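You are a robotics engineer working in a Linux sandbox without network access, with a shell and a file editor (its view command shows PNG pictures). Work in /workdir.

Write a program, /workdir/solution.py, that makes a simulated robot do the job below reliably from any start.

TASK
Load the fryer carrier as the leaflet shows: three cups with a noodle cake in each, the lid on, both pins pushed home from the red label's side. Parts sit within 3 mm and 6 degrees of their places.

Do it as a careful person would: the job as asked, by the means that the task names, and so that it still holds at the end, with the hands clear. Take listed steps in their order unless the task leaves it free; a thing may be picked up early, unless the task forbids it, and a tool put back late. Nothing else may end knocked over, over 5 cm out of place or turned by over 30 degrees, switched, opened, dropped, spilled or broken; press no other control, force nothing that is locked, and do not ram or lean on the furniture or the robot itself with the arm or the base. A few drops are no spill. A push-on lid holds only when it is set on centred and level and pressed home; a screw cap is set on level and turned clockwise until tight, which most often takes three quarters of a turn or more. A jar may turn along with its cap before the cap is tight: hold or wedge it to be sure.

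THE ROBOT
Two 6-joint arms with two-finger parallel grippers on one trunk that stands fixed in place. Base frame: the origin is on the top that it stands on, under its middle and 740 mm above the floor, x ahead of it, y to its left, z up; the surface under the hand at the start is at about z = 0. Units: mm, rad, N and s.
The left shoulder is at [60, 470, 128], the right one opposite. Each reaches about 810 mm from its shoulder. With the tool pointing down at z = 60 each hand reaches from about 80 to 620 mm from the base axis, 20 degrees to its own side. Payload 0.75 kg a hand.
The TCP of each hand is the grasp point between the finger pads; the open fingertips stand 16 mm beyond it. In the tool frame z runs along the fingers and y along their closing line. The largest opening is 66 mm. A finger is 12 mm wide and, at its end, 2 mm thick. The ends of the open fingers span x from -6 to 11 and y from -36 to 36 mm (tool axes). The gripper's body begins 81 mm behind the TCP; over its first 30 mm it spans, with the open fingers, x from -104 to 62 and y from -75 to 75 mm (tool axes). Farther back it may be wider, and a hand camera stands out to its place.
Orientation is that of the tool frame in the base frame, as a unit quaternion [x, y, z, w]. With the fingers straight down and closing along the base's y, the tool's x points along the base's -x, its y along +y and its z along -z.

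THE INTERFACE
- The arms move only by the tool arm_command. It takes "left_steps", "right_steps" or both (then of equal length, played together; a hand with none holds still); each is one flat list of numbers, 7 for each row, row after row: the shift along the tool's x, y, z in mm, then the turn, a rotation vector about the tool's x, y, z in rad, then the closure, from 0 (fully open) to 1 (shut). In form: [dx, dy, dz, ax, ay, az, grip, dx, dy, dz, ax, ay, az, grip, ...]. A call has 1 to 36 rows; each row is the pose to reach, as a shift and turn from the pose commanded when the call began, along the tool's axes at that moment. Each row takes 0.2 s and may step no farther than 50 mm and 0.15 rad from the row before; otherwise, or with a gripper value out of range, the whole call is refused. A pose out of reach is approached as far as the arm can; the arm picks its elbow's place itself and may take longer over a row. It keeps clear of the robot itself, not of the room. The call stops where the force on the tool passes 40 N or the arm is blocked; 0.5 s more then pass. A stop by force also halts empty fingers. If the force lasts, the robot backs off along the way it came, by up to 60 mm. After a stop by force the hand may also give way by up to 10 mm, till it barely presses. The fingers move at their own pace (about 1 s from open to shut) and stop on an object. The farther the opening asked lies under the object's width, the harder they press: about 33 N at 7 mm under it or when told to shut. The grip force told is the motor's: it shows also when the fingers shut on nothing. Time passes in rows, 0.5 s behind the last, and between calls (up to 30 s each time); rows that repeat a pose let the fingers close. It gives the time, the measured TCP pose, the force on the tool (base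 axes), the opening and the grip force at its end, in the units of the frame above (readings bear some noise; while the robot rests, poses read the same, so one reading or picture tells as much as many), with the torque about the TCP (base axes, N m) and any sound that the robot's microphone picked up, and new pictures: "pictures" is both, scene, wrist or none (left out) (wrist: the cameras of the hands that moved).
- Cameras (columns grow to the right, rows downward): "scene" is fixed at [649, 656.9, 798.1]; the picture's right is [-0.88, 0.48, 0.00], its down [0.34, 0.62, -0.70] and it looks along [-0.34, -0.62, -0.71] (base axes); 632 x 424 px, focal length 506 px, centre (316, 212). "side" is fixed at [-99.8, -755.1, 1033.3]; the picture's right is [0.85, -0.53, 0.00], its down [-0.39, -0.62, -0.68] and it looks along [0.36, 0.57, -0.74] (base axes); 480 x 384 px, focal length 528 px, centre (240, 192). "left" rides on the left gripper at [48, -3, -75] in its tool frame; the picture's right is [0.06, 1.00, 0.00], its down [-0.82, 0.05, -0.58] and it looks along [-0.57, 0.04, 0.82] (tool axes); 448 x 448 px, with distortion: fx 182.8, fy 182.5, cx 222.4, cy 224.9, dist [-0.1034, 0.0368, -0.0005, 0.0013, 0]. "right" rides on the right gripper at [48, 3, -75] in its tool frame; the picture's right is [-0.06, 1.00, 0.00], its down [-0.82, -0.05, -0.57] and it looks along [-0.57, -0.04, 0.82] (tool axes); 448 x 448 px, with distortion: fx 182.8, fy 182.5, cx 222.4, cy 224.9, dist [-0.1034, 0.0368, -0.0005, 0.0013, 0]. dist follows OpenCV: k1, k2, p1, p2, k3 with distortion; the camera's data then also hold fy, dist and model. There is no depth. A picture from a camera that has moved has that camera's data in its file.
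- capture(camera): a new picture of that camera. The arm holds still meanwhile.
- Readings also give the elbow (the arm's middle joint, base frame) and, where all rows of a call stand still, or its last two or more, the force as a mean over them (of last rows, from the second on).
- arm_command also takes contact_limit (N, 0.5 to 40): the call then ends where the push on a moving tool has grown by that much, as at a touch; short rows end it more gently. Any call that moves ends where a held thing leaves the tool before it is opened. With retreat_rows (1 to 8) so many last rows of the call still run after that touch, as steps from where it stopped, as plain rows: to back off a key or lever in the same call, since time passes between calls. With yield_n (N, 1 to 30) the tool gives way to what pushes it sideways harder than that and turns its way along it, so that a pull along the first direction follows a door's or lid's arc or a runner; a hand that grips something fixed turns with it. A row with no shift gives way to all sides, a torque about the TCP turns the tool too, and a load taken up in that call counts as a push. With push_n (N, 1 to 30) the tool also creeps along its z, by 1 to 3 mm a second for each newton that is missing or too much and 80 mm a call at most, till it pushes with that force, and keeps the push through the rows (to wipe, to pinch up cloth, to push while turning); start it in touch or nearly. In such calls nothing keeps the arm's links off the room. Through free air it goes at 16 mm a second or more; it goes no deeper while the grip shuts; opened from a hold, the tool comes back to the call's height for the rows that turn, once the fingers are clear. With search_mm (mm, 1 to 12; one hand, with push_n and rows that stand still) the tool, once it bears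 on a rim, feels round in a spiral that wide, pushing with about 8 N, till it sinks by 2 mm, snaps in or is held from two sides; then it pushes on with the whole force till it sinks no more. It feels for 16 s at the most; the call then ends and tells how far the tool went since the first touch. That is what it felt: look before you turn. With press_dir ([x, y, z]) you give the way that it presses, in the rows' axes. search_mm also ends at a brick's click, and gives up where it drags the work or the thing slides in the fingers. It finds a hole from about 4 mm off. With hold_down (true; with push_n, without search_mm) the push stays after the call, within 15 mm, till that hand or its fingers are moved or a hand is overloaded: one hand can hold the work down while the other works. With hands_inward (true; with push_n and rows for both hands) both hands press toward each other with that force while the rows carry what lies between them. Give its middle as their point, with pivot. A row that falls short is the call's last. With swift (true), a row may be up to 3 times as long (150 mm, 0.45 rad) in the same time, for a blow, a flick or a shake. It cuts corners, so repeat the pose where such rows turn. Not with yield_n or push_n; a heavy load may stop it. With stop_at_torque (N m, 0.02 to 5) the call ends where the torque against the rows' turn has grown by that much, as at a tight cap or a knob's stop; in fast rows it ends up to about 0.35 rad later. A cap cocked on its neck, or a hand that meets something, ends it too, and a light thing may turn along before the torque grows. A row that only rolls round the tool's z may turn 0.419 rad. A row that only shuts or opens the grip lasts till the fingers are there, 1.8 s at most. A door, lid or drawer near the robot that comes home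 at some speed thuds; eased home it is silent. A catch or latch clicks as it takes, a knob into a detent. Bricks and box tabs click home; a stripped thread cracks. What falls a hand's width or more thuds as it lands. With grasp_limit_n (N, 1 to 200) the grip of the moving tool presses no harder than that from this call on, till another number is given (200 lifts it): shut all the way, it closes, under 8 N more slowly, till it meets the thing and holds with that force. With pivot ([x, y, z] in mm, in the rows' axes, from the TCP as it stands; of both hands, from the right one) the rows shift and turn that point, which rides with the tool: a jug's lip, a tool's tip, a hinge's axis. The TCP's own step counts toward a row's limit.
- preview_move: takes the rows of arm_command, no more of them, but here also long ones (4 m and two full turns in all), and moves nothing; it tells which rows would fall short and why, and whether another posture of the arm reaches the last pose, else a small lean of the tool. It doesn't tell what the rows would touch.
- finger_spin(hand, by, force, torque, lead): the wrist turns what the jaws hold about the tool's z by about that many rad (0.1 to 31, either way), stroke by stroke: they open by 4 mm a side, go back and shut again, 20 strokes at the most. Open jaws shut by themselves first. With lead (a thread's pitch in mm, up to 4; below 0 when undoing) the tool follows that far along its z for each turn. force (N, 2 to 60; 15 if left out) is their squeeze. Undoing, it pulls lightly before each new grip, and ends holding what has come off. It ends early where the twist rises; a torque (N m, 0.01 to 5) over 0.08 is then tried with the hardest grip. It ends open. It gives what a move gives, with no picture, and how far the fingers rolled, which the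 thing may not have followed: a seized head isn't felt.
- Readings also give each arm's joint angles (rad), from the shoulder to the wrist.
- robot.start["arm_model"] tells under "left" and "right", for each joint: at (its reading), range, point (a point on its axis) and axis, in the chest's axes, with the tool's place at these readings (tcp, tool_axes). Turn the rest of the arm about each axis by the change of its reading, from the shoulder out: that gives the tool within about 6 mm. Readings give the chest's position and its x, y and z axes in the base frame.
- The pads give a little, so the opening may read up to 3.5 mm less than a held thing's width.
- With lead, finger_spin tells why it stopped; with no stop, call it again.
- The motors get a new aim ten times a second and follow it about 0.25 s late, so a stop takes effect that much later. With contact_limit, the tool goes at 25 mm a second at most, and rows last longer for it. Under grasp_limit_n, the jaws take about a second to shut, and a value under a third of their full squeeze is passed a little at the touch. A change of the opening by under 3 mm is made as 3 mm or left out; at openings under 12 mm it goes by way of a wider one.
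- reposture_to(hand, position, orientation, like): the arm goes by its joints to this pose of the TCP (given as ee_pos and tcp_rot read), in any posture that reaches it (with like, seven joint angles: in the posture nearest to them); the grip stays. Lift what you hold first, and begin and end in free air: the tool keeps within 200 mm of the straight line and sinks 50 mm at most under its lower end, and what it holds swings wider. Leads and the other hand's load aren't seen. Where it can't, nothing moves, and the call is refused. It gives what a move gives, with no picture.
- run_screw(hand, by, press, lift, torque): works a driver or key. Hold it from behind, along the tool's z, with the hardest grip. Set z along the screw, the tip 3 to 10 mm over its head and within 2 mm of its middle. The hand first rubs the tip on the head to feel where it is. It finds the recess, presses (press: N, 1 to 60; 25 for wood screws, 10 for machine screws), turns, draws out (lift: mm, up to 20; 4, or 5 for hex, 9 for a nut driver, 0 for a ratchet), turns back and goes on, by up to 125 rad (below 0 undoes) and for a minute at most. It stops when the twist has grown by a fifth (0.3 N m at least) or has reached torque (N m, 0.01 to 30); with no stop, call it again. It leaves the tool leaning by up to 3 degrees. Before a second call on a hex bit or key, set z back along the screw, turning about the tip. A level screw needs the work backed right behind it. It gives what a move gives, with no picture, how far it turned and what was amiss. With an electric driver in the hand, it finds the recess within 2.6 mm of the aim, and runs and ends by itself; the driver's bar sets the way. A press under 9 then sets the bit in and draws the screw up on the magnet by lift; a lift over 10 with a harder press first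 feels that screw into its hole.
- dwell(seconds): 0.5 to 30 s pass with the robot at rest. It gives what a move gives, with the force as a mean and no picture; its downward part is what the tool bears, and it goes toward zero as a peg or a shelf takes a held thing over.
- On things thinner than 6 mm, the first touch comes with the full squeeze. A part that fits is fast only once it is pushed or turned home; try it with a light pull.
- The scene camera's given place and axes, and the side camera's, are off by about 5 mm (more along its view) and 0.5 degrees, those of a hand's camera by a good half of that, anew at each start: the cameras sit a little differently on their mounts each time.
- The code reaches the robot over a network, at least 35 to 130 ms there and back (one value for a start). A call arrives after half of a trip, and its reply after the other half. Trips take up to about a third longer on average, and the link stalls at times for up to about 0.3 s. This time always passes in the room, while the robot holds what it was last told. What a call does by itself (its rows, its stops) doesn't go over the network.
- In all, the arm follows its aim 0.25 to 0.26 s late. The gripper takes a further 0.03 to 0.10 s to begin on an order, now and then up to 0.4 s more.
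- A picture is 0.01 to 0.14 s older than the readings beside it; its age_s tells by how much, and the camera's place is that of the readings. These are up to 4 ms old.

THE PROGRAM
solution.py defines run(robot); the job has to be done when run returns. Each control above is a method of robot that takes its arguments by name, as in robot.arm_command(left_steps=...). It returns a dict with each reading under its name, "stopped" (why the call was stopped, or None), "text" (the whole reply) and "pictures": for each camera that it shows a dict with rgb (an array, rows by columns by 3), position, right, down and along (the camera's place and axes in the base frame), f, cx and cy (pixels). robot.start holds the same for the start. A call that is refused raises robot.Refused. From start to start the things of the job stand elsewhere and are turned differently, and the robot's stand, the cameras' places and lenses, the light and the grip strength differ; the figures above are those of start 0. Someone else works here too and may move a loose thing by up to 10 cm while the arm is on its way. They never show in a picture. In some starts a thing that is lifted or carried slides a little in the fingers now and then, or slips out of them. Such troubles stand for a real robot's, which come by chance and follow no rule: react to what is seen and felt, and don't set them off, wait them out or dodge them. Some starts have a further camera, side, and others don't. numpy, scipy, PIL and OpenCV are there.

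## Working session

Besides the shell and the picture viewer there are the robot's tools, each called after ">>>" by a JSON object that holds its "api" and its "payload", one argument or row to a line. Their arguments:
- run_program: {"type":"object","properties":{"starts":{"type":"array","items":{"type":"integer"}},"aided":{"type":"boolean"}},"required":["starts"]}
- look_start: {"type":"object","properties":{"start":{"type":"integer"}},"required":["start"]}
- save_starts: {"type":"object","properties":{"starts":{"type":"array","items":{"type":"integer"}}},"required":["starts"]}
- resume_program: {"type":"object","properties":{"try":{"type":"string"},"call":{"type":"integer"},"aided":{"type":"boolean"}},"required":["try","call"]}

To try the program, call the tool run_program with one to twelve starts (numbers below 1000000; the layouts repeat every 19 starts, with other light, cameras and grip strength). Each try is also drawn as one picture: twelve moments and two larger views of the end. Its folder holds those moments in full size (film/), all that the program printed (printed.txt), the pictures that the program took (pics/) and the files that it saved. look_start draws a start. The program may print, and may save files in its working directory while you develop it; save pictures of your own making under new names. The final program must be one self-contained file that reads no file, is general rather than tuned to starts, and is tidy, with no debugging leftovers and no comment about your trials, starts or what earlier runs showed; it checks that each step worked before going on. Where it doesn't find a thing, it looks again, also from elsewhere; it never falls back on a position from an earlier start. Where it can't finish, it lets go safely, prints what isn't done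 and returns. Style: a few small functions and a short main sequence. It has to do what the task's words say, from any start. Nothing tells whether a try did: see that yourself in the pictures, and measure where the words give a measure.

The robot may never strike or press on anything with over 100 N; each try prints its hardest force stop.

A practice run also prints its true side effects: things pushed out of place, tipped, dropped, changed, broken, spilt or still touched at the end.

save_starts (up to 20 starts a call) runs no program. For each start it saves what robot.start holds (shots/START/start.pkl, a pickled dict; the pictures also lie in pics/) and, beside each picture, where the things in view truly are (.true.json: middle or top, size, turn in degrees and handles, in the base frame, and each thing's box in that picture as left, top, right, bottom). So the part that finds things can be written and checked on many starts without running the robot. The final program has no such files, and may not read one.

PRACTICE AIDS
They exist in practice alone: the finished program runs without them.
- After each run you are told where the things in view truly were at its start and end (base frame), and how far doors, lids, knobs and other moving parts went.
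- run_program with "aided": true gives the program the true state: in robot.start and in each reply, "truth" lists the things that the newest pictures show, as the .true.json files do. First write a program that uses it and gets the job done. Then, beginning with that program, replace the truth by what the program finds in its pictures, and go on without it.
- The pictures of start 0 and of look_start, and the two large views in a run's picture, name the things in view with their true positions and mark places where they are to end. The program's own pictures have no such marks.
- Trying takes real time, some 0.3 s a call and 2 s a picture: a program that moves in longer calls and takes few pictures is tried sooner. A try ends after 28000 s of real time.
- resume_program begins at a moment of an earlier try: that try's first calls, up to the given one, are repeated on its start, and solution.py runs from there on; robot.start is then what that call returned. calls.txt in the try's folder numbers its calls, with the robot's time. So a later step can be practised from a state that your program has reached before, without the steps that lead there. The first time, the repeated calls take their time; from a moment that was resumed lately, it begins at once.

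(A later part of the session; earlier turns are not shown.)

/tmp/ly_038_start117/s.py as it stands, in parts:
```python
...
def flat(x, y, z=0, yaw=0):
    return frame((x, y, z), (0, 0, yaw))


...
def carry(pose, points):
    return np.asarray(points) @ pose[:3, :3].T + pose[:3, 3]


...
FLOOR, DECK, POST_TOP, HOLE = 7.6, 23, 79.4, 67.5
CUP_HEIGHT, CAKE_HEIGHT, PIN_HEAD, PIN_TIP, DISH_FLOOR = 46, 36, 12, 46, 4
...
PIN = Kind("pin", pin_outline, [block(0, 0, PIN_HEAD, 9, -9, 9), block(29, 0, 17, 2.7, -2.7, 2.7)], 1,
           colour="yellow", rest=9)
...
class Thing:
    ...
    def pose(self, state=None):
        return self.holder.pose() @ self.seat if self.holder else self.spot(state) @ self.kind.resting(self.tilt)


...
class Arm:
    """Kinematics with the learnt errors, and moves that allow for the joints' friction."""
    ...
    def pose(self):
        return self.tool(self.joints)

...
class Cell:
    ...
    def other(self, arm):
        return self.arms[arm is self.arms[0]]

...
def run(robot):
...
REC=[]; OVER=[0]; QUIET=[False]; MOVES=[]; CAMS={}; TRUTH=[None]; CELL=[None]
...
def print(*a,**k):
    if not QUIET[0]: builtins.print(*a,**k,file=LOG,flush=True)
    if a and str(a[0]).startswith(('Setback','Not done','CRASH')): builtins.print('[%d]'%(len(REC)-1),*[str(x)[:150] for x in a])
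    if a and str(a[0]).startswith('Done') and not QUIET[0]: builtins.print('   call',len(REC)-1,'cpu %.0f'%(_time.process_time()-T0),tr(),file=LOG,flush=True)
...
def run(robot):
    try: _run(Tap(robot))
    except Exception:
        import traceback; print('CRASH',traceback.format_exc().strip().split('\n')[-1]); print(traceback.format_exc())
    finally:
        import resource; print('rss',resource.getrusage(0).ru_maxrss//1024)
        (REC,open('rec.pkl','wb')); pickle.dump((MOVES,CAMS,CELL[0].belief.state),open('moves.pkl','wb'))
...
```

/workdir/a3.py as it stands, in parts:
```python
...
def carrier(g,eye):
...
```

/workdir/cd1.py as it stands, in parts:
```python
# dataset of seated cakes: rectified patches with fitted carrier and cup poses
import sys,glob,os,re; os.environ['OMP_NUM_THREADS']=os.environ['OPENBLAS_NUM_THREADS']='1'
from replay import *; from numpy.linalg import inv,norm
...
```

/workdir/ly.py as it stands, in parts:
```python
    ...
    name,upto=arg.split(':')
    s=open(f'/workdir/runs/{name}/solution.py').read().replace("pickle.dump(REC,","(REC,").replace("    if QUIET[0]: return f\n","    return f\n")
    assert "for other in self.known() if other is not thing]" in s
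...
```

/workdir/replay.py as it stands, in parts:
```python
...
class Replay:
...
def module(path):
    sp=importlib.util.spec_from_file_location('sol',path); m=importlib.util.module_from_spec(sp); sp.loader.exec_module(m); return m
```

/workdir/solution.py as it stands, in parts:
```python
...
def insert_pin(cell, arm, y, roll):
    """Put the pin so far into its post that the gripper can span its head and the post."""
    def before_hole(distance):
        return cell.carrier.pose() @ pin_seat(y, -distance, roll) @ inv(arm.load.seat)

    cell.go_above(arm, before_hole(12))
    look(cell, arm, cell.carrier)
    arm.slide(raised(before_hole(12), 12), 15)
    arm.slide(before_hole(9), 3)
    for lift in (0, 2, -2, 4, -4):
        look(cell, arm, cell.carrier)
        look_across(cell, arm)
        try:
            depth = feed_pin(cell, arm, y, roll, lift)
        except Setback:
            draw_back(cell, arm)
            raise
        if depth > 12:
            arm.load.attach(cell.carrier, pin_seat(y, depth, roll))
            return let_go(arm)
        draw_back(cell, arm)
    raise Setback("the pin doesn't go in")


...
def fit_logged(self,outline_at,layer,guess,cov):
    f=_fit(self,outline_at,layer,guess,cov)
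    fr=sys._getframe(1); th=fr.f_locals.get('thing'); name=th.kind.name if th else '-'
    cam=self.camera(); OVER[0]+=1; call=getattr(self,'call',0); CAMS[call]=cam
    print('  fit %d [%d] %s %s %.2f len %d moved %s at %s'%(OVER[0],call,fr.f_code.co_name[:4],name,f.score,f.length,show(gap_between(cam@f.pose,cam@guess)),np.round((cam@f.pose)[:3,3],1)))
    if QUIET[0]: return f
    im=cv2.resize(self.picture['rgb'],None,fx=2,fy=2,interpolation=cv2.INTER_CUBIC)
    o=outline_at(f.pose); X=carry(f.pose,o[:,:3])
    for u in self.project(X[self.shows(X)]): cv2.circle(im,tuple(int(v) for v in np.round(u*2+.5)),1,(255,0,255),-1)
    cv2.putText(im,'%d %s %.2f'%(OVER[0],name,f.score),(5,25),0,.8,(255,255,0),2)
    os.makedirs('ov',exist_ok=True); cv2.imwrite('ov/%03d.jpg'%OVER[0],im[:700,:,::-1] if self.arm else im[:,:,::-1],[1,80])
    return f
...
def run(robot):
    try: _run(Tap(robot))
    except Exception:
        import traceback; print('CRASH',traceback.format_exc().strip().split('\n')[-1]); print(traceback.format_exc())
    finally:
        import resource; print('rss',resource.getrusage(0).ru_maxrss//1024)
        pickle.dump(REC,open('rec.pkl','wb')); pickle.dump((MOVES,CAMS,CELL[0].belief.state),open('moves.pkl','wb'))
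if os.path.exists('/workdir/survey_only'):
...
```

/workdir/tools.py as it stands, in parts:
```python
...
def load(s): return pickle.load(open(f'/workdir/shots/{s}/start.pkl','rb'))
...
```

View /workdir/v/r.png

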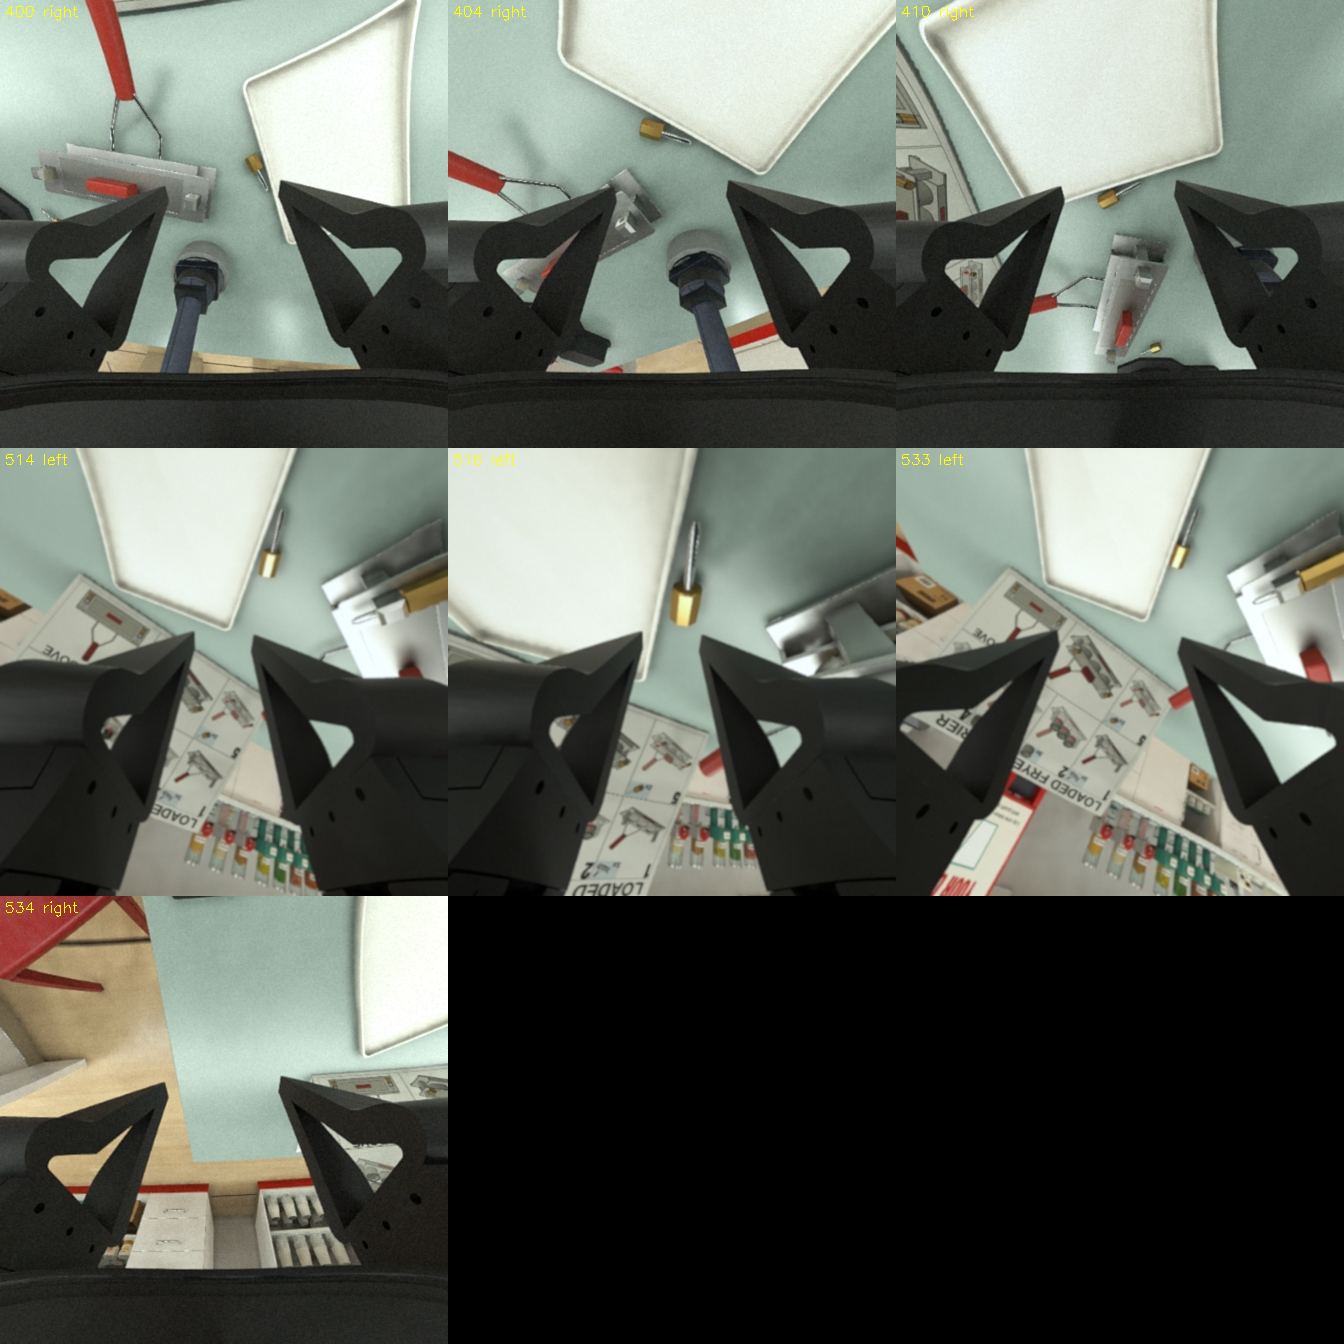

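```bash
cd /workdir && cat replay.py; cat slips.py; cat > rt.py <<'E'
# replay a run offline, logging the believed pin tip in the carrier frame
import sys,os,re; os.environ['OMP_NUM_THREADS']=os.environ['OPENBLAS_NUM_THREADS']='1'
from replay import *; from rv import rec
name=sys.argv[1]
s=open(f'/workdir/runs/{name}/solution.py').read().replace("pickle.dump(REC,","(REC,").replace("    if QUIET[0]: return f","    return f")
s+='''
def tip(arm,tag):
    if arm.load and arm.load.kind is PIN and arm.cell.other(arm).bracing:
        P=inv(arm.cell.carrier.pose())@arm.load.pose(); t=carry(P,(PIN_TIP,0,0)); t=t-(-8,np.sign(t[1])*112,HOLE)
        if abs(t[2])<9: print('  TIP [%d]'%(len(REC)-1),tag,t,np.degrees(P[1:3,0]),arm.cell.carrier.pose()[:3,:3].T@arm.cell.reply[arm.side+'_force'],arm.play)
_f2=Arm.follow
def f2(self,c): _f2(self,c); tip(self,sys._getframe(2).f_code.co_name[:6])
Arm.follow=f2
_l2=look
def look(cell,arm,*a): r=_l2(cell,arm,*a); tip(arm,'look  '); return r
_a2=look_across
def look_across(cell,arm): _a2(cell,arm); tip(arm,'across')
'''
d='/tmp/rt_'+name; os.makedirs(d,exist_ok=True); os.chdir(d); open('s.py','w').write(s)
with contextlib.redirect_stdout(io.StringIO()): module('s.py').run(Replay(rec(name)))
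E
time (for s in 129 131 132 133 134 135 139 149; do echo 048_start$s; done | xargs -P2 -n1 python3 rt.py)
```

```text
import pickle,sys,io,contextlib,importlib.util,os,numpy as np
class Replay:
    Refused=RuntimeError
    def __init__(s,R): s.R=R; s.k=0; s.start=R[0][2]
    def __getattr__(s,n):
        def call(**k):
            s.k+=1; assert s.R[s.k][0]==n,(s.k,n,s.R[s.k][0]); return s.R[s.k][2]
        return call
def module(path):
    sp=importlib.util.spec_from_file_location('sol',path); m=importlib.util.module_from_spec(sp); sp.loader.exec_module(m); return m
import sys,re,glob,numpy as np
for d in sorted(sum([glob.glob('/workdir/runs/'+a) for a in sys.argv[1:]],[])):
    try: L=open(d+'/log.txt').read().split('\n')
    except: continue
    out=[];first=False;held=None
    for l in L:
        if l.startswith('PICK'): held=l.split()[2]; first=True; n=0
        if l.startswith('Done') : held=None
        m=re.match(r'\s+fit (\d+) \[(\d+)\] meas (\w+) ([\d.]+) len (\d+) moved \[(.*?)\] \[(.*?)\]',l)
        if m and held==m[3]:
            s=np.array(m[6].split(),float); a=np.array(m[7].split(),float)
            lim=(4,6) if held=='cake' else (1.8,3)
            if np.linalg.norm(s)>lim[0] or np.linalg.norm(a)>lim[1] or float(m[4])<.55: out.append('%s[%s]#%d %s %s %s'%(held,m[2],n,m[4],s,a))
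            n+=1
    print(d.split('/')[-1],len(out)); [print('    ',o) for o in out[:9]]
Still running in the background as job /tmp/bash_jobs.1000/781eb0c0674c (pid 7429).
```

```bash
cd /workdir && cat > tp.py <<'E'
import glob,re,sys
for d in sorted(glob.glob(sys.argv[1])):
    L=[l for l in open(d+'/log.txt').read().split('\n') if re.match(r'\s+(TIP|feed|across)',l)]
    print(d[-12:]); seq=[]
    for l in L:
        m=re.match(r'\s+TIP \[(\d+)\] (\S+)\s+\[(.*?)\] \[(.*?)\]',l)
        if m: seq.append((m[2],' '.join(m[3].split()),m[4]))
        elif 'across' in l: ac=l.split('slope')[1]
        else:
            tags=[s[0] for s in seq]; i=tags.index('feed_p'); a=len(tags)-1-tags[::-1].index('across')
            print('   own %s acr %s | n%d'%(seq[a-1][1].split()[2],seq[a][1].split()[2],i-a-1),' | '.join(s[1] for s in seq[i-1:i+3]),'=>',l.split(']')[1],' ;',ac); seq=[]
E
python3 tp.py '/tmp/rt_048*'
```

```text
048_start129
   own 1.2 acr -0.1 | n1 -2.8 0.4 -0.2 | 0.7 -0.4 -0.4 | 2.2 0.3 -1.1 | 2. 0.7 0.1 =>  0 19.9  ;  68.8 -0.1 -> 68.0 -1.3 [(68.0, 1)]
   own -2.3 acr -2.7 | n3 -3.5 -0.4 0. | -1.2 0.4 1.6 | 0.1 -0.7 1.8 | 0.2 -0.6 2.9 =>  0 0.9  ;  65.4 -0.4 -> 66.6 -3.4 [(66.0, 2)]
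   own 2.6 acr 1.5 | n2 -2.6 0.8 1.9 | -0.1 -0. 2.1 | -0.1 0. 1.5 | 0.3 0.3 1.9 =>  2 22.7  ;  68.5 3.1 -> 68.7 0.6 [(68.0, 2)]
048_start131
   own -1. acr 0.3 | n2 -2.6 0.9 -0.2 | 1. -0.1 0. | 2.7 -0.2 0.7 | 2.6 0.7 -0.9 =>  0 22.1  ;  66.5 0.0 -> 67.5 0.7 [(66.0, 0)]
   own -2.2 acr -2.5 | n8 -2.5 -0.7 -0.8 | -0.5 -1.6 0.8 | 1.1 -0.7 -0.1 | 1.5 -0.8 0.5 =>  0 1.4  ;  65.8 -1.0 -> 65.5 -1.0 [(67.0, 1)]
   own 0.5 acr 0.5 | n2 -3.1 0.3 1.9 | 0.4 -1.1 2. | 1.5 -1.1 1.8 | 1.8 -1.4 2.8 =>  2 1.3  ;  68.2 -0.3 -> 68.2 -0.3 [(71.0, 1)]
   own 0.6 acr 0.6 | n1 -2.2 -0.8 -1.9 | 0.9 -0.7 -1. | 3.1 0.4 -2.8 | 2.9 0.2 -3.1 =>  -2 23.5  ;  67.8 0.7 -> 67.7 0.6 [(71.0, 2)]
048_start132
   own -0.2 acr -2.8 | n3 -1.9 -0.7 0. | -0.2 0.9 -0.3 | 0.4 1.3 -0.6 | -0.6 1.9 2.1 =>  0 0.4  ;  67.4 -0.2 -> 65.5 -1.5 [(67.0, 0)]
   own 3.5 acr 2.1 | n2 -2. 0.5 2. | 0.2 0.8 2. | 1.2 0.9 2.1 | -0.2 0.9 3.7 =>  2 0.8  ;  70.5 1.1 -> 69.3 0.6 [(70.0, 1)]
   own 1. acr 1.2 | n3 -2.5 0.6 -2.3 | -0.4 2.2 -2.1 | 0.5 1.9 -1.9 | -0.5 1.7 -2. =>  -2 0.5  ;  68.4 0.2 -> 68.1 1.3 [(69.0, 0)]
   own -2.8 acr -2.7 | n7 -2.6 -0.4 4.2 | -0.9 1.4 4.7 | 2.7 -0.6 3.8 | -0.1 -0.4 3.4 =>  4 2.1  ;  65.5 -1.5 -> 65.1 -0.5 [(65.0, 1)]
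   own 5.7 acr -1.2 | n6 -2.6 -0.3 -4.4 | 0.3 1. -4.3 | 3. 1.4 -3.5 | -0.4 1.8 2.4 =>  -4 12.1  ;  73.3 -0.3 -> 71.4 -10.1 [(73.0, 1)]
048_start133
   own 0.6 acr -3.6 | n6 -2.5 -0.7 0.1 | -0.2 0.8 -1.7 | 2.1 0.4 -1.2 | 0.5 0.4 3. =>  0 23.5  ;  67.9 0.4 -> 66.0 -4.0 [(66.0, 4)]
   own -0.4 acr -0.3 | n1 -2.1 0.8 0.1 | 0. -1. -0.7 | 0.3 -0.9 -1. | -0.1 -0.9 -1.3 =>  0 -0.4  ;  67.0 0.3 -> 67.0 0.3 [(65.0, 5)]
   own -0.9 acr -0.9 | n2 -3.1 0.3 1.7 | -0.7 0.4 1.5 | -0.7 0. 1.5 | -0.7 -0. 1.6 =>  2 -0.1  ;  66.8 -0.3 -> 66.8 -0.3 [(65.0, 5)]
   own 2.1 acr -1.2 | n1 -2.8 -0.9 -1.8 | -0.5 -0. -1.8 | -0.9 0.2 -3.8 | -0.4 0.3 -0.4 =>  -2 -0.6  ;  69.4 0.3 -> 67.4 -2.3 [(68.0, 5)]
   own 1.1 acr 1.1 | n3 -2.3 -0.3 3.4 | 0. 0.3 2.7 | 2.5 0.2 3.1 | 2.5 -0.1 3.2 =>  4 23.6  ;  67.3 2.6 -> 67.3 2.6 [(66.0, 2)]
048_start134
   own -0.4 acr 1.1 | n2 -2.8 0.9 -0.3 | 0.4 0.8 0.8 | 1.8 0.8 0.2 | 1.3 1.3 -0.7 =>  0 23.9  ;  67.4 -0.5 -> 68.7 -0.2 [(68.0, 1)]
   own -0.2 acr -2.8 | n6 -2.7 -0. 0. | 0.6 0.8 1.2 | 2. -0.3 -0.4 | 1.6 -0.3 2.9 =>  0 22.2  ;  67.3 0.0 -> 66.5 -3.6 [(66.0, 3)]
048_start135
   own -0.4 acr -0.4 | n2 -2.3 0.4 -0.4 | 0.5 -0.6 -1.3 | 2.2 0.5 0.4 | 1.6 0.6 0.4 =>  0 23.5  ;  67.2 -0.1 -> 67.2 -0.1 [(68.0, 1)]
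   own -1.6 acr -1.6 | n6 -2.6 0.7 0. | -1. -0.1 -0.6 | 1.3 1.7 -1.3 | 1.6 1.1 -0.6 =>  0 23.0  ;  66.2 -0.5 -> 66.2 -0.5 [(66.0, 0)]
048_start139
   own -2.3 acr -2.3 | n4 -1.8 0. 0.4 | -0.1 -2.5 1.5 | -0.3 -4. 1.9 | -0.3 -3.9 1.9 =>  0 0.3  ;  65.3 -0.2 -> 65.3 -0.2 [(65.0, 1)]
   own 1.3 acr 1.3 | n2 -2.7 0.5 1.9 | 0.1 0.7 1.5 | 1.9 -0.7 0.8 | 1.9 -0.7 0.8 =>  2 21.2  ;  68.7 0.3 -> 68.7 0.3 [(68.0, 0)]
   own -0. acr 0.3 | n2 -2.4 -0. 0.1 | 1.1 0.2 -0.1 | 3.2 0.9 0.7 | 3.9 0.7 -0.1 =>  0 20.8  ;  67.4 0.3 -> 67.2 1.1 [(67.0, 1)]
048_start149
   own -1. acr -0.8 | n6 -2.4 -0.7 0.5 | -0.8 0.6 0.6 | 1.1 0.8 0.6 | 0.6 1.6 -3.5 =>  0 21.7  ;  66.6 -0.2 -> 66.7 -0.2 [(65.0, 0)]
```

```bash
cd /workdir && grep -l search_mm *.py src*/*.py runs/*/solution.py | head; for d in runs/0[2-4]*; do f=$(grep -h "  feed \[\|Setback.*pin" $d/log.txt 2>/dev/null | sed 's/  feed \[[0-9]*\]//; s/Setback: //' | uniq | tr '\n' ';' | cut -c1-200); [ -n "$f" ] && echo "$(basename $d) $f"; done | grep -v "^[^ ]*  0 [12][0-9]\.[0-9]; 0 [12][0-9]\.[0-9];$"; grep -h "  feed \[" runs/0[2-4]*/log.txt | awk '{printf "%d\n",$4}' | sort -n | uniq -c | tr '\n' ';'
```

```text
037_start102 TEST DROP pin h 101 tilt 0.4 [(' pin', [93.0, 107.0, 9.0], 180)];the pin has slipped; 0 22.0; 0 18.4;
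037_start110 TEST DROP pin h 108 tilt 0.3 [(' pin', [211.0, 217.0, 9.0], 45)];the pin has slipped; 0 22.1; 0 19.5;
037_start112 TEST DROP pin h 134 tilt 0.5 [(' pin', [199.0, 386.0, 9.0], 180)];the pin has slipped; 0 20.8;the pin has slipped; 0 19.0;
037_start97 TEST DROP pin h 139 tilt 0.8 [(' pin', [289.0, -41.0, 9.0], 135)];the pin has slipped; 0 19.0;the pin is not where it was;no way to reach the pin;
038_start114  0 7.7; 2 -0.3; -2 4.0; 4 -0.5; -4 9.1;the pin doesn't go in; 0 20.7; 0 19.2;
038_start116  0 24.9; 0 0.8; 2 19.5;
038_start117  0 22.2; 0 -0.2; 2 -0.2; -2 20.9;
038_start118  0 -0.1; 2 19.2; 0 22.6;
038_start119  0 10.7; 2 19.5; 0 20.3;
038_start122  0 0.0; 2 19.4; 0 18.0;
044_start123  0 18.7; 0 -1.0; 2 -1.0; -2 20.3;
044_start126  0 -0.1; 2 25.2; 0 21.8;
048_start129  0 19.9; 0 0.9; 2 22.7;
048_start131  0 22.1; 0 1.4; 2 1.3; -2 23.5;
048_start132  0 0.4; 2 0.8; -2 0.5; 4 2.1; -4 12.1;the pin is not home;a pin is out of reach;
048_start133  0 23.5; 0 -0.4; 2 -0.1; -2 -0.6; 4 23.6;
048_start139  0 0.3; 2 21.2; 0 20.8;
048_start149  0 21.7;the pin was missed;no way to reach the pin;
      2 -1;     16 0;      2 1;      1 2;      1 4;      1 7;      1 9;      1 10;      1 12;      6 18;     12 19;      9 20;      6 21;     10 22;     10 23;      3 24;      2 25;
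```

```bash
cd /workdir && for d in runs/0[2-4]*; do awk -v d=$(basename $d) '/^PICK/{p=$2" "$3} /^   \[.*left the tool/{print d,p,$1,$5}' $d/log.txt 2>/dev/null; done; ls -d runs/0[2-4]* | wc -l; cat src/p6_search.py
```

```text
027_start86 [145] cake [155] 4
027_start86 [183] cake [193] 4
027_start86 [183] cake [228] 4
028_start90 [293] cake [304] 4
028_start90 [368] cake [377] 4
028_start90 [395] cake [404] 4
028_start90 [395] cake [406] 2
028_start90 [422] cake [431] 4
028_start91 [252] cake [264] 4
028_start91 [328] cake [337] 4
028_start91 [365] cake [374] 4
028_start91 [429] cake [438] 4
028_start92 [243] cake [254] 4
028_start92 [318] cake [330] 1
028_start92 [356] cake [368] 4
028_start93 [238] cake [249] 4
028_start95 [180] cake [193] 4
028_start96 [222] cake [233] 4
028_start96 [323] cake [334] 4
028_start96 [358] cake [367] 3
028_start96 [394] cake [403] 4
037_start101 [221] cup [233] 6
037_start101 [279] cake [289] 4
037_start101 [279] cake [290] 3
037_start101 [295] cake [304] 4
037_start101 [368] cake [379] 4
037_start101 [399] cake [410] 4
037_start101 [425] cake [435] 4
037_start102 [186] cake [197] 4
037_start102 [263] cake [272] 4
037_start102 [290] cake [300] 4
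037_start102 [320] cake [331] 4
037_start102 [342] cake [355] 4
037_start109 [267] cake [278] 4
037_start109 [343] cake [353] 4
037_start109 [372] cake [382] 4
037_start109 [398] cake [408] 4
037_start109 [419] cake [431] 4
037_start110 [530] cake [539] 4
037_start110 [558] cake [568] 4
037_start110 [583] cake [593] 4
037_start110 [604] cake [615] 4
037_start111 [278] cake [290] 4
037_start111 [356] cake [365] 4
037_start111 [383] cake [395] 4
037_start111 [413] cake [427] 4
037_start112 [260] cake [272] 4
037_start112 [338] cake [349] 4
037_start112 [373] cake [386] 4
037_start112 [406] cake [419] 4
037_start112 [430] cake [441] 4
037_start113 [233] cake [245] 4
037_start113 [311] cake [320] 4
037_start113 [340] cake [352] 1
037_start113 [369] cake [379] 4
037_start97 [250] cake [261] 4
037_start97 [328] cake [337] 4
037_start97 [348] cake [360] 4
037_start97 [380] cake [391] 4
037_start97 [402] cake [414] 4
037_start97 [436] cake [448] 4
038_start114 [143] cake [167] 2
038_start114 [184] cake [194] 4
038_start114 [303] cake [315] 1
038_start114 [368] cake [377] 4
038_start115 [144] cake [155] 4
038_start115 [203] cake [214] 4
038_start115 [259] cake [271] 4
038_start116 [138] cake [149] 4
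038_start116 [160] cake [171] 4
038_start116 [231] cake [243] 4
038_start116 [231] cake [244] 3
038_start116 [258] cake [269] 4
038_start116 [288] cake [298] 4
038_start116 [288] cake [301] 5
038_start116 [329] cake [340] 4
038_start116 [355] cake [366] 4
038_start117 [227] cake [236] 4
038_start117 [290] cake [301] 4
038_start117 [317] cake [329] 1
038_start117 [345] cake [357] 4
038_start118 [139] cake [150] 4
038_start118 [165] cake [177] 4
038_start118 [206] cake [215] 4
038_start118 [291] cake [300] 4
038_start118 [322] cake [334] 4
038_start118 [349] cake [361] 4
038_start118 [349] cake [397] 3
038_start119 [151] cake [162] 4
038_start119 [178] cake [188] 4
038_start119 [213] cake [224] 4
038_start120 [146] cake [158] 4
038_start120 [176] cake [187] 4
038_start120 [211] cake [221] 4
038_start122 [158] cake [169] 4
038_start122 [187] cake [197] 4
038_start122 [213] cake [223] 4
038_start122 [213] cake [252] 4
044_start121 [202] cake [212] 4
044_start121 [223] cake [236] 4
044_start123 [138] cake [148] 4
044_start123 [138] cake [161] 2
044_start123 [205] cake [216] 4
044_start123 [234] cake [244] 4
044_start123 [256] cake [267] 4
044_start124 [144] cake [155] 4
044_start124 [171] cake [182] 3
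044_start124 [201] cake [211] 4
044_start125 [167] cake [177] 4
044_start126 [139] cake [150] 4
044_start126 [139] cake [153] 1
044_start126 [175] cake [186] 4
044_start126 [227] cake [239] 4
044_start127 [148] cake [159] 4
044_start127 [198] cake [209] 4
044_start127 [227] cake [237] 4
044_start127 [248] cake [259] 4
044_start128 [221] cake [232] 4
044_start130 [143] cake [166] 3
044_start130 [200] cake [212] 4
044_start130 [227] cake [237] 3
045_start124 [148] cake [159] 4
045_start124 [172] cake [183] 3
045_start124 [196] cake [206] 4
045_start124 [219] cake [231] 4
045_start124 [244] cake [254] 4
045_start124 [267] cake [277] 4
045_start124 [290] cake [301] 4
045_start124 [314] cake [324] 4
045_start124 [337] cake [347] 4
045_start124 [360] cake [370] 4
045_start124 [389] cake [399] 4
045_start124 [427] cake [437] 4
045_start125 [285] cake [296] 4
045_start125 [309] cake [319] 4
045_start125 [332] cake [342] 3
045_start125 [355] cake [365] 4
045_start125 [378] cake [389] 4
045_start125 [402] cake [412] 4
045_start125 [425] cake [435] 4
045_start125 [455] cake [466] 4
045_start125 [485] cake [495] 4
045_start127 [152] cake [164] 4
045_start127 [177] cake [187] 3
045_start127 [200] cake [210] 4
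045_start127 [245] cake [255] 4
045_start127 [291] cake [302] 4
045_start127 [315] cake [325] 3
045_start127 [338] cake [348] 3
045_start127 [388] cake [399] 4
045_start127 [416] cake [427] 4
045_start127 [440] cake [461] 2
045_start128 [147] cake [159] 4
045_start128 [194] cake [211] 4
045_start128 [224] cake [234] 3
045_start128 [247] cake [257] 3
045_start128 [270] cake [281] 3
045_start128 [295] cake [306] 3
045_start128 [319] cake [329] 4
045_start128 [342] cake [352] 4
045_start128 [365] cake [377] 4
046_start124 [60] cake [69] 4
046_start124 [85] cake [95] 4
046_start124 [109] cake [119] 4
046_start124 [133] cake [143] 3
046_start124 [159] cake [169] 4
046_start124 [183] cake [193] 4
046_start124 [207] cake [218] 4
046_start124 [234] cake [244] 4
046_start124 [258] cake [268] 4
046_start124 [282] cake [292] 4
046_start124 [308] cake [318] 4
046_start124 [341] cake [352] 3
046_start128 [84] cake [94] 4
046_start128 [279] cake [291] 4
046_start128 [303] cake [313] 4
046_start128 [352] cake [362] 4
047_start124 [138] cake [151] 1
047_start124 [253] cake [265] 4
047_start124 [308] cake [318] 4
047_start127 [320] cake [330] 4
047_start130 [137] cake [162] 1
047_start130 [235] cake [246] 4
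047_start130 [327] cake [337] 4
047_start130 [348] cake [360] 4
048_start129 [243] cake [254] 4
048_start129 [290] cake [301] 4
048_start131 [140] cake [151] 4
048_start131 [168] cake [178] 4
048_start131 [279] cake [290] 4
048_start131 [301] cake [315] 4
048_start132 [165] cake [175] 4
048_start132 [199] cake [209] 4
048_start135 [139] cake [150] 4
048_start135 [161] cake [172] 4
048_start135 [201] cake [212] 4
048_start135 [223] cake [234] 4
048_start135 [292] cake [304] 4
048_start139 [218] cake [247] 3
048_start149 [211] cake [223] 4
048_start149 [263] cake [274] 4
048_start149 [350] pin [363] 7
048_start149 [381] pin [394] 7
70
# ---------------------------------------------------------------- finding things

# Bearing from the left shoulder, radius and pitch; the right arm mirrors them.
LOOKOUTS = [(bearing, 220, 0.05) for bearing in (-0.05, -0.7, -1.35, -2.0)] \
    + [(bearing, 400, 0.25) for bearing in (-1.25, -0.85, -0.45, -0.05)]
# Back from a thing, aside of it, height, heading and pitch.
VANTAGES = ((30, 0, 200, 0, 0), (10, 30, 150, 1.2, 0), (10, -30, 150, -1.2, 0), (110, 0, 145, 0, 0.3),
            (50, 0, 145, 0.4, -0.1))
ALL_ROUND = [(75 * np.cos(heading), -75 * np.sin(heading), 145, heading, 0) for heading in np.linspace(-2.1, 2.1, 5)]
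PARTS = (CARRIER, LID, CAKE, CUP, PIN)


def look_around(cell):
    """Pictures of the whole table, from places that differ a little each time."""
    views = []
    for arm in cell.arms:
        for bearing, radius, pitch in LOOKOUTS + RANDOM.uniform(-1, 1, (len(LOOKOUTS), 3)) * (0.06, 10, 0.03):
            facing = flat(*arm.shoulder[:2], 0, bearing * np.sign(arm.shoulder[1]))
            cell.go_above(arm, facing @ hand_down((radius, 0, 310), RANDOM.uniform(-0.2, 0.2), pitch))
            views.append(cell.capture(arm))
        cell.park(arm)
    return views + [cell.capture(name) for name in cell.fixed_cameras]


def edge_support(view, kind, tilt, marks, yaws, step):
    """How well the kind's outline lies on edges, for each yaw and each place of its mark on a grid."""
    back, outline = inv(view.camera()), kind.outline(2000 * kind.resting(tilt)[2, :3])
    outline = outline[np.linspace(0, len(outline) - 1, 48).astype(int)]
    marks = np.float32(carry(back, marks))
    chosen = view.shows(marks)
    if kind.colour:
        coloured = ~chosen | (view.colour(kind.colour)[view.cells(marks)] > 0.6)
        patches = cv2.connectedComponents(np.uint8(np.pad(coloured, 1, constant_values=True)))[1]
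        chosen &= coloured & (np.bincount(patches.ravel())[patches[1:-1, 1:-1]] * step ** 2 < 8000)
    support = np.zeros((len(yaws), *chosen.shape), np.float32)
    edges = view.edge_map(kind.layer, 2.5 if step < 6 else 4)
    batches = np.array_split(np.argwhere(chosen), 1 + chosen.sum() // 3000)
    for (k, yaw), batch in itertools.product(enumerate(yaws), batches):
        turn = (back @ flat(0, 0, 0, yaw) @ kind.resting(tilt))[:3, :3].T
        points = marks[*batch.T, None] + np.float32((outline[:, :3] - kind.mark) @ turn)
        along = view.project(points + np.float32(outline[:, 3:] @ turn)) - view.project(points)
        direction = np.round(np.arctan2(along[..., 0], -along[..., 1]) / np.pi * 12).astype(int) % 12
        support[k, *batch.T] = edges[*view.cells(points), direction].mean(1)
    return np.maximum(support, 0) ** 2


def likely_spots(views, kind, tilt):
    """Rough spots on the table, first those that the views together speak for most."""
    step, mark = np.clip(kind.radius / 14, 4, 16), carry(kind.resting(tilt), kind.mark)
    marks = np.mgrid[-200:760:step, -620:620:step, :1][..., 0].T + (0, 0, mark[2])
    yaws = np.arange(12) * np.pi / 12 if tilt else kind.yaws(0, 1.2 * step / kind.radius)
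    supports = (edge_support(view, kind, tilt, marks, yaws, step) for view in views)
    total = sum(maximum_filter(support, (1, 3, 3)) + 0.3 * support for support in supports)
    while total.max() > 0.01:
        k, *cell = np.unravel_index(total.argmax(), total.shape)
        yield flat(*marks[*cell, :2], 0, yaws[k]) @ flat(*-mark[:2])
        total[:, norm(marks - marks[*cell], axis=2) < 10 + kind.radius / 3] = 0


def shown_length(view, thing):
    """How many pixels of a thing's outline a view shows; much less where it cuts the outline off."""
    local = inv(view.camera()) @ thing.pose()
    points, _, _, lengths, _ = view.strokes(local, thing.kind.outline(inv(local)[:3, 3]))
    shown = view.shows(points)
    return lengths @ shown * shown.mean() ** 2


def clearest(cell, views, thing):
    lengths = {view: shown_length(view, thing) for view in views if view.arm}
    least = max(40, 0.3 * max(lengths.values(), default=0))
    clear = sorted((view for view in lengths if lengths[view] > least), key=lengths.get, reverse=True)
    return [view for arm in cell.arms for view in [view for view in clear if view.arm is arm][:3 + 2 * thing.dropped]]


def is_bare(cell, thing, spot):
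    """Whether the thing could be at the spot without being inside another."""
    together = [other for other in cell.things if {other.kind, thing.kind} == {CAKE, DISH}]
    return cell.room_for(thing.kind, spot, [thing, *together]) > -10


def confirm(cell, views, thing, spot):
    """Take the thing to be near the spot if the hands' clearest views agree; True if they leave no doubt.

    One that fell may lie on its side.
    """
    before, options = copy.deepcopy(vars(cell.belief)), []
    in_dish = any((abs((inv(dish.pose()) @ spot)[:2, 3]) < (122, 92)).all() for dish in cell.known(DISH))
    spot = flat(*spot[:2, 3], DISH_FLOOR * in_dish, yaw_of(spot))
    thing.put(spot, 0, 0)
    views = clearest(cell, views, thing)
    for tilt, yaw in [(0, 0)] + [(LYING, k * np.pi / 6) for k in range(6)] * thing.dropped:
        thing.put(spot @ flat(0, 0, 0, yaw), 8 + thing.kind.radius / 20, 12 if tilt else 5, tilt)
        fits = [cell.observe(view, thing, 2, 1) for view in views]
        if sum(map(bool, fits)) > 0.4 * len(fits) and is_bare(cell, thing, thing.spot()):
            on_edges, length = sum(fit.score * fit.length for fit in fits), sum(fit.length for fit in fits)
            options.append((0.55 * length - on_edges, tilt, on_edges > GOOD * length + 40, dict(vars(cell.belief))))
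        vars(cell.belief).update(copy.deepcopy(before))
    if not options:
        thing.lose()
        return False
    _, thing.tilt, sure, learnt = cheapest(options)
    vars(cell.belief).update(learnt)
    return sure


def looks_open(view, cup, end):
    """1 where an end of the cup shows the shiny inside, -1 where it shows the even mesh, 0 where it isn't seen."""
    face = inv(view.camera()) @ cup.pose() @ frame((0, 0, CUP_HEIGHT / 2), (0, end, 0)) @ flat(0, 0, CUP_HEIGHT / 2)
    eye, grid = inv(face)[:3, 3], np.mgrid[-24:25, -24:25, :1][..., 0].T
    points, inside = carry(face, grid), norm(grid, axis=2) < 21
    if not (0.25 < eye[2] / norm(eye) < 0.98 and view.shows(points[inside]).all()):
        return 0
    light = cv2.GaussianBlur(view.lab()[..., 0][view.cells(points)], (0, 0), 2.5)[inside]
    return np.clip(2 * np.log(light.std() / light.mean() / 0.07 + 1e-9), -1, 1)


def examine(cell, thing):
    """Make sure of a thing from close by, and of which end of a fallen cup is the open one."""
    arm = cell.nearest_arm(thing.pose())
    views = [cell.capture(arm) for _ in visit(cell, arm, thing, ALL_ROUND if thing.dropped else VANTAGES)]
    if not confirm(cell, views, thing, thing.spot()):
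        thing.lose()
    elif thing.dropped and thing.kind is CUP:
        if sum(looks_open(view, thing, 0) - looks_open(view, thing, np.pi) for view in views) < 0:
            thing.put(thing.spot() @ flat(0, 0, 0, np.pi), 2, 3, np.pi - thing.tilt)


def identify(cell, views, kinds):
    """Find the missing things of these kinds in the views."""
    for kind, tilt in itertools.product(kinds, (0, LYING)):
        spots, spare_tries = likely_spots(views, kind, tilt), 4
        for thing in [thing for thing in cell.missing(kind) if thing.dropped or not tilt]:
            while spare_tries and not thing.found and (spot := next(spots, None)) is not None:
                if is_bare(cell, thing, spot):
                    if not confirm(cell, views, thing, spot) and thing.found:
                        examine(cell, thing)
                    spare_tries -= not thing.found


def search(cell, views, kinds):
    """Look, and look again from elsewhere, for the missing things of these kinds; returns the last views."""
    identify(cell, views, kinds if views else ())
    for again in (False, True):
        missing = [thing for kind in kinds for thing in cell.missing(kind)]
        for thing in missing:
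            thing.lose(dropped=again)
        if missing:
            identify(cell, views := look_around(cell), kinds)
    if not cell.carrier.found:
        raise Setback("the carrier is not found")
    return views


def visit(cell, arm, thing, vantages=VANTAGES):
    """Take the hand to places that show a thing from several sides, and yield at each."""
    for back, aside, height, heading, pitch in vantages:
        centre = thing.pose()[:3, 3]
        radius = min(norm((centre - arm.shoulder)[:2]), 570) - back
        facing = flat(*arm.shoulder[:2], 0, arm.bearing(centre))
        for dodge in ((0, 0), (0, 50), (0, -50), (-40, 80), (-40, -80), (0, 120), (0, -120)):
            pose = facing @ flat(*dodge) @ hand_down((radius, aside, height), heading, pitch)
            joints = arm.solve(pose)
            if joints is not None and cell.clearance(arm.hull(joints, OPEN)) > 25:
                cell.park(cell.other(arm))
                cell.travel(arm, pose)
                yield
                break


def calibrate(cell, arm):
    """Learn the arm's errors by looking at the carrier from several sides."""
    seen = [bool(cell.observe(cell.capture(arm), cell.carrier, 1, 0.5)) for _ in visit(cell, arm, cell.carrier)]
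    if sum(seen) < 3 or not any(seen[-2:]):
        cell.carrier.lose()
        raise Setback("the carrier is not seen well")
```

```bash
cd /workdir && for d in runs/0{38,44,48}_*; do grep -B2 "  across \[" $d/log.txt | awk -v d=$(basename $d) '/obse carrier/{c=$6; p="-"; n=""} /meas pin/{p=$6" "$8; n=$2} /across/{sub(/.*slope/,""); print substr(d,10),n,c,p,$0}'; done
```

```text
114  0.73 -  68.0 -0.0 -> 68.0 -0.0 [(67.0, 0)]
114  0.68 -  67.7 -0.5 -> 67.7 -0.5 [(67.0, 1)]
114  0.72 -  70.8 0.1 -> 70.8 0.1 [(70.0, 1)]
114  0.70 -  64.9 -0.5 -> 64.9 -0.5 [(65.0, 4)]
114  0.74 -  71.3 0.0 -> 71.3 0.0 [(72.0, 4)]
114  0.75 -  67.0 0.6 -> 67.0 0.6 [(66.0, 0)]
114 481 0.72 0.78 35  66.7 -0.6 -> 67.1 0.5 [(66.0, 1)]
115  0.70 -  65.0 -0.5 -> 65.0 -0.5 [(65.0, 1)]
115 218 0.70 0.67 41  64.0 -0.4 -> 66.5 1.8 [(66.0, 0)]
116  0.69 -  66.9 -0.6 -> 66.9 -0.6 [(67.0, 1)]
116  0.73 -  66.4 0.6 -> 66.4 0.6 [(64.0, 4)]
116  0.73 -  69.7 -0.4 -> 69.7 -0.4 [(68.0, 4)]
117  0.71 -  69.0 0.2 -> 69.0 0.2 [(69.0, 0)]
117  0.77 -  67.2 -0.1 -> 67.2 -0.1 [(69.0, 1)]
117  0.77 -  68.4 0.2 -> 68.4 0.2 [(70.0, 1)]
117  0.77 -  69.5 -0.0 -> 69.5 -0.0 [(71.0, 1)]
118  0.71 -  67.7 0.3 -> 67.7 0.3 [(67.0, 0)]
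118  0.71 -  66.3 -0.2 -> 66.3 -0.2 [(66.0, 1)]
118 482 0.70 0.75 51  66.5 -0.1 -> 65.6 -1.4 [(66.0, 0)]
119 184 0.71 0.72 42  67.8 -0.5 -> 69.2 -2.2 [(67.0, 1)]
119 207 0.71 0.68 42  66.3 2.6 -> 67.6 1.6 [(66.0, 2)]
119 239 0.71 0.70 34  67.0 -0.5 -> 66.8 -0.5 [(67.0, 1)]
120  0.72 -  67.2 -0.0 -> 67.2 -0.0 [(67.0, 1)]
120  0.63 -  63.8 -0.2 -> 63.8 -0.2 [(64.0, 0)]
122 185 0.71 0.75 41  68.0 0.3 -> 69.4 -1.1 [(67.0, 2)]
122 196 0.71 0.72 46  64.7 1.4 -> 66.4 1.8 [(63.0, 0)]
122 234 0.71 0.79 49  66.5 -0.3 -> 67.4 -0.1 [(66.0, 0)]
121 187 0.69 0.79 60  62.2 -0.6 -> 63.1 -0.7 [(62.0, 1)]
121 222 0.71 0.79 32  67.4 0.0 -> 67.4 0.0 [(67.0, 1)]
123 193 0.67 0.76 68  65.2 -0.0 -> 63.9 -1.1 [(64.0, 0)]
123  0.76 -  66.1 0.0 -> 66.1 0.0 [(68.0, 1)]
123  0.77 -  67.4 -0.1 -> 67.4 -0.1 [(70.0, 1)]
123  0.76 -  69.4 0.0 -> 69.4 0.0 [(72.0, 2)]
124 171 0.60 0.69 64  66.2 -0.7 -> 67.6 2.5 [(67.0, 0)]
124 203 0.57 0.72 50  67.6 -0.5 -> 67.4 -2.2 [(67.0, 0)]
125 174 0.62 0.69 69  65.3 -0.1 -> 65.4 -0.9 [(65.0, 1)]
125  0.74 -  66.9 -0.3 -> 66.9 -0.3 [(67.0, 1)]
126 171 0.66 0.79 44  66.3 -0.4 -> 68.2 0.2 [(66.0, 0)]
126 182 0.67 0.78 55  65.6 -0.7 -> 67.4 -0.9 [(65.0, 1)]
126 214 0.69 0.77 63  67.4 -0.3 -> 68.7 -0.4 [(67.0, 0)]
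127 181 0.63 0.79 53  66.7 -0.0 -> 66.2 0.2 [(66.0, 0)]
127 213 0.69 0.79 24  66.7 -0.2 -> 66.8 -0.2 [(67.0, 0)]
128 172 0.65 0.80 40  66.5 -0.4 -> 67.3 -0.3 [(66.0, 1)]
128 207 0.71 0.79 64  65.6 -0.2 -> 66.0 0.3 [(65.0, 0)]
130 187 0.65 0.77 61  66.7 -0.2 -> 65.8 -2.1 [(66.0, 1)]
130 222 0.74 0.76 71  66.8 0.1 -> 66.3 -0.9 [(66.0, 0)]
129 258 0.61 0.79 84  68.8 -0.1 -> 68.0 -1.3 [(68.0, 1)]
129 287 0.69 0.74 52  65.4 -0.4 -> 66.6 -3.4 [(66.0, 2)]
129 298 0.68 0.75 46  68.5 3.1 -> 68.7 0.6 [(68.0, 2)]
131 267 0.70 0.79 44  66.5 0.0 -> 67.5 0.7 [(66.0, 0)]
131 302 0.73 0.79 34  65.8 -1.0 -> 65.5 -1.0 [(67.0, 1)]
131 313 0.72 0.79 21  68.2 -0.3 -> 68.2 -0.3 [(71.0, 1)]
131 330 0.73 0.79 21  67.8 0.7 -> 67.7 0.6 [(71.0, 2)]
132 172 0.58 0.76 79  67.4 -0.2 -> 65.5 -1.5 [(67.0, 0)]
132 183 0.63 0.77 72  70.5 1.1 -> 69.3 0.6 [(70.0, 1)]
132 194 0.64 0.77 64  68.4 0.2 -> 68.1 1.3 [(69.0, 0)]
132 205 0.64 0.75 82  65.5 -1.5 -> 65.1 -0.5 [(65.0, 1)]
132 222 0.64 0.63 86  73.3 -0.3 -> 71.4 -10.1 [(73.0, 1)]
133 189 0.70 0.79 75  67.9 0.4 -> 66.0 -4.0 [(66.0, 4)]
133 224 0.66 0.72 32  67.0 0.3 -> 67.0 0.3 [(65.0, 5)]
133 235 0.65 0.00 0  66.8 -0.3 -> 66.8 -0.3 [(65.0, 5)]
133 246 0.65 0.79 44  69.4 0.3 -> 67.4 -2.3 [(68.0, 5)]
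133 257 0.64 0.00 0  67.3 2.6 -> 67.3 2.6 [(66.0, 2)]
134 183 0.69 0.79 47  67.4 -0.5 -> 68.7 -0.2 [(68.0, 1)]
134 221 0.69 0.62 64  67.3 0.0 -> 66.5 -3.6 [(66.0, 3)]
135  0.72 -  67.2 -0.1 -> 67.2 -0.1 [(68.0, 1)]
135  0.69 -  66.2 -0.5 -> 66.2 -0.5 [(66.0, 0)]
139  0.73 -  65.3 -0.2 -> 65.3 -0.2 [(65.0, 1)]
139  0.74 -  68.7 0.3 -> 68.7 0.3 [(68.0, 0)]
139 240 0.69 0.72 88  67.4 0.3 -> 67.2 1.1 [(67.0, 1)]
149 222 0.70 0.72 30  66.6 -0.2 -> 66.7 -0.2 [(65.0, 0)]
```

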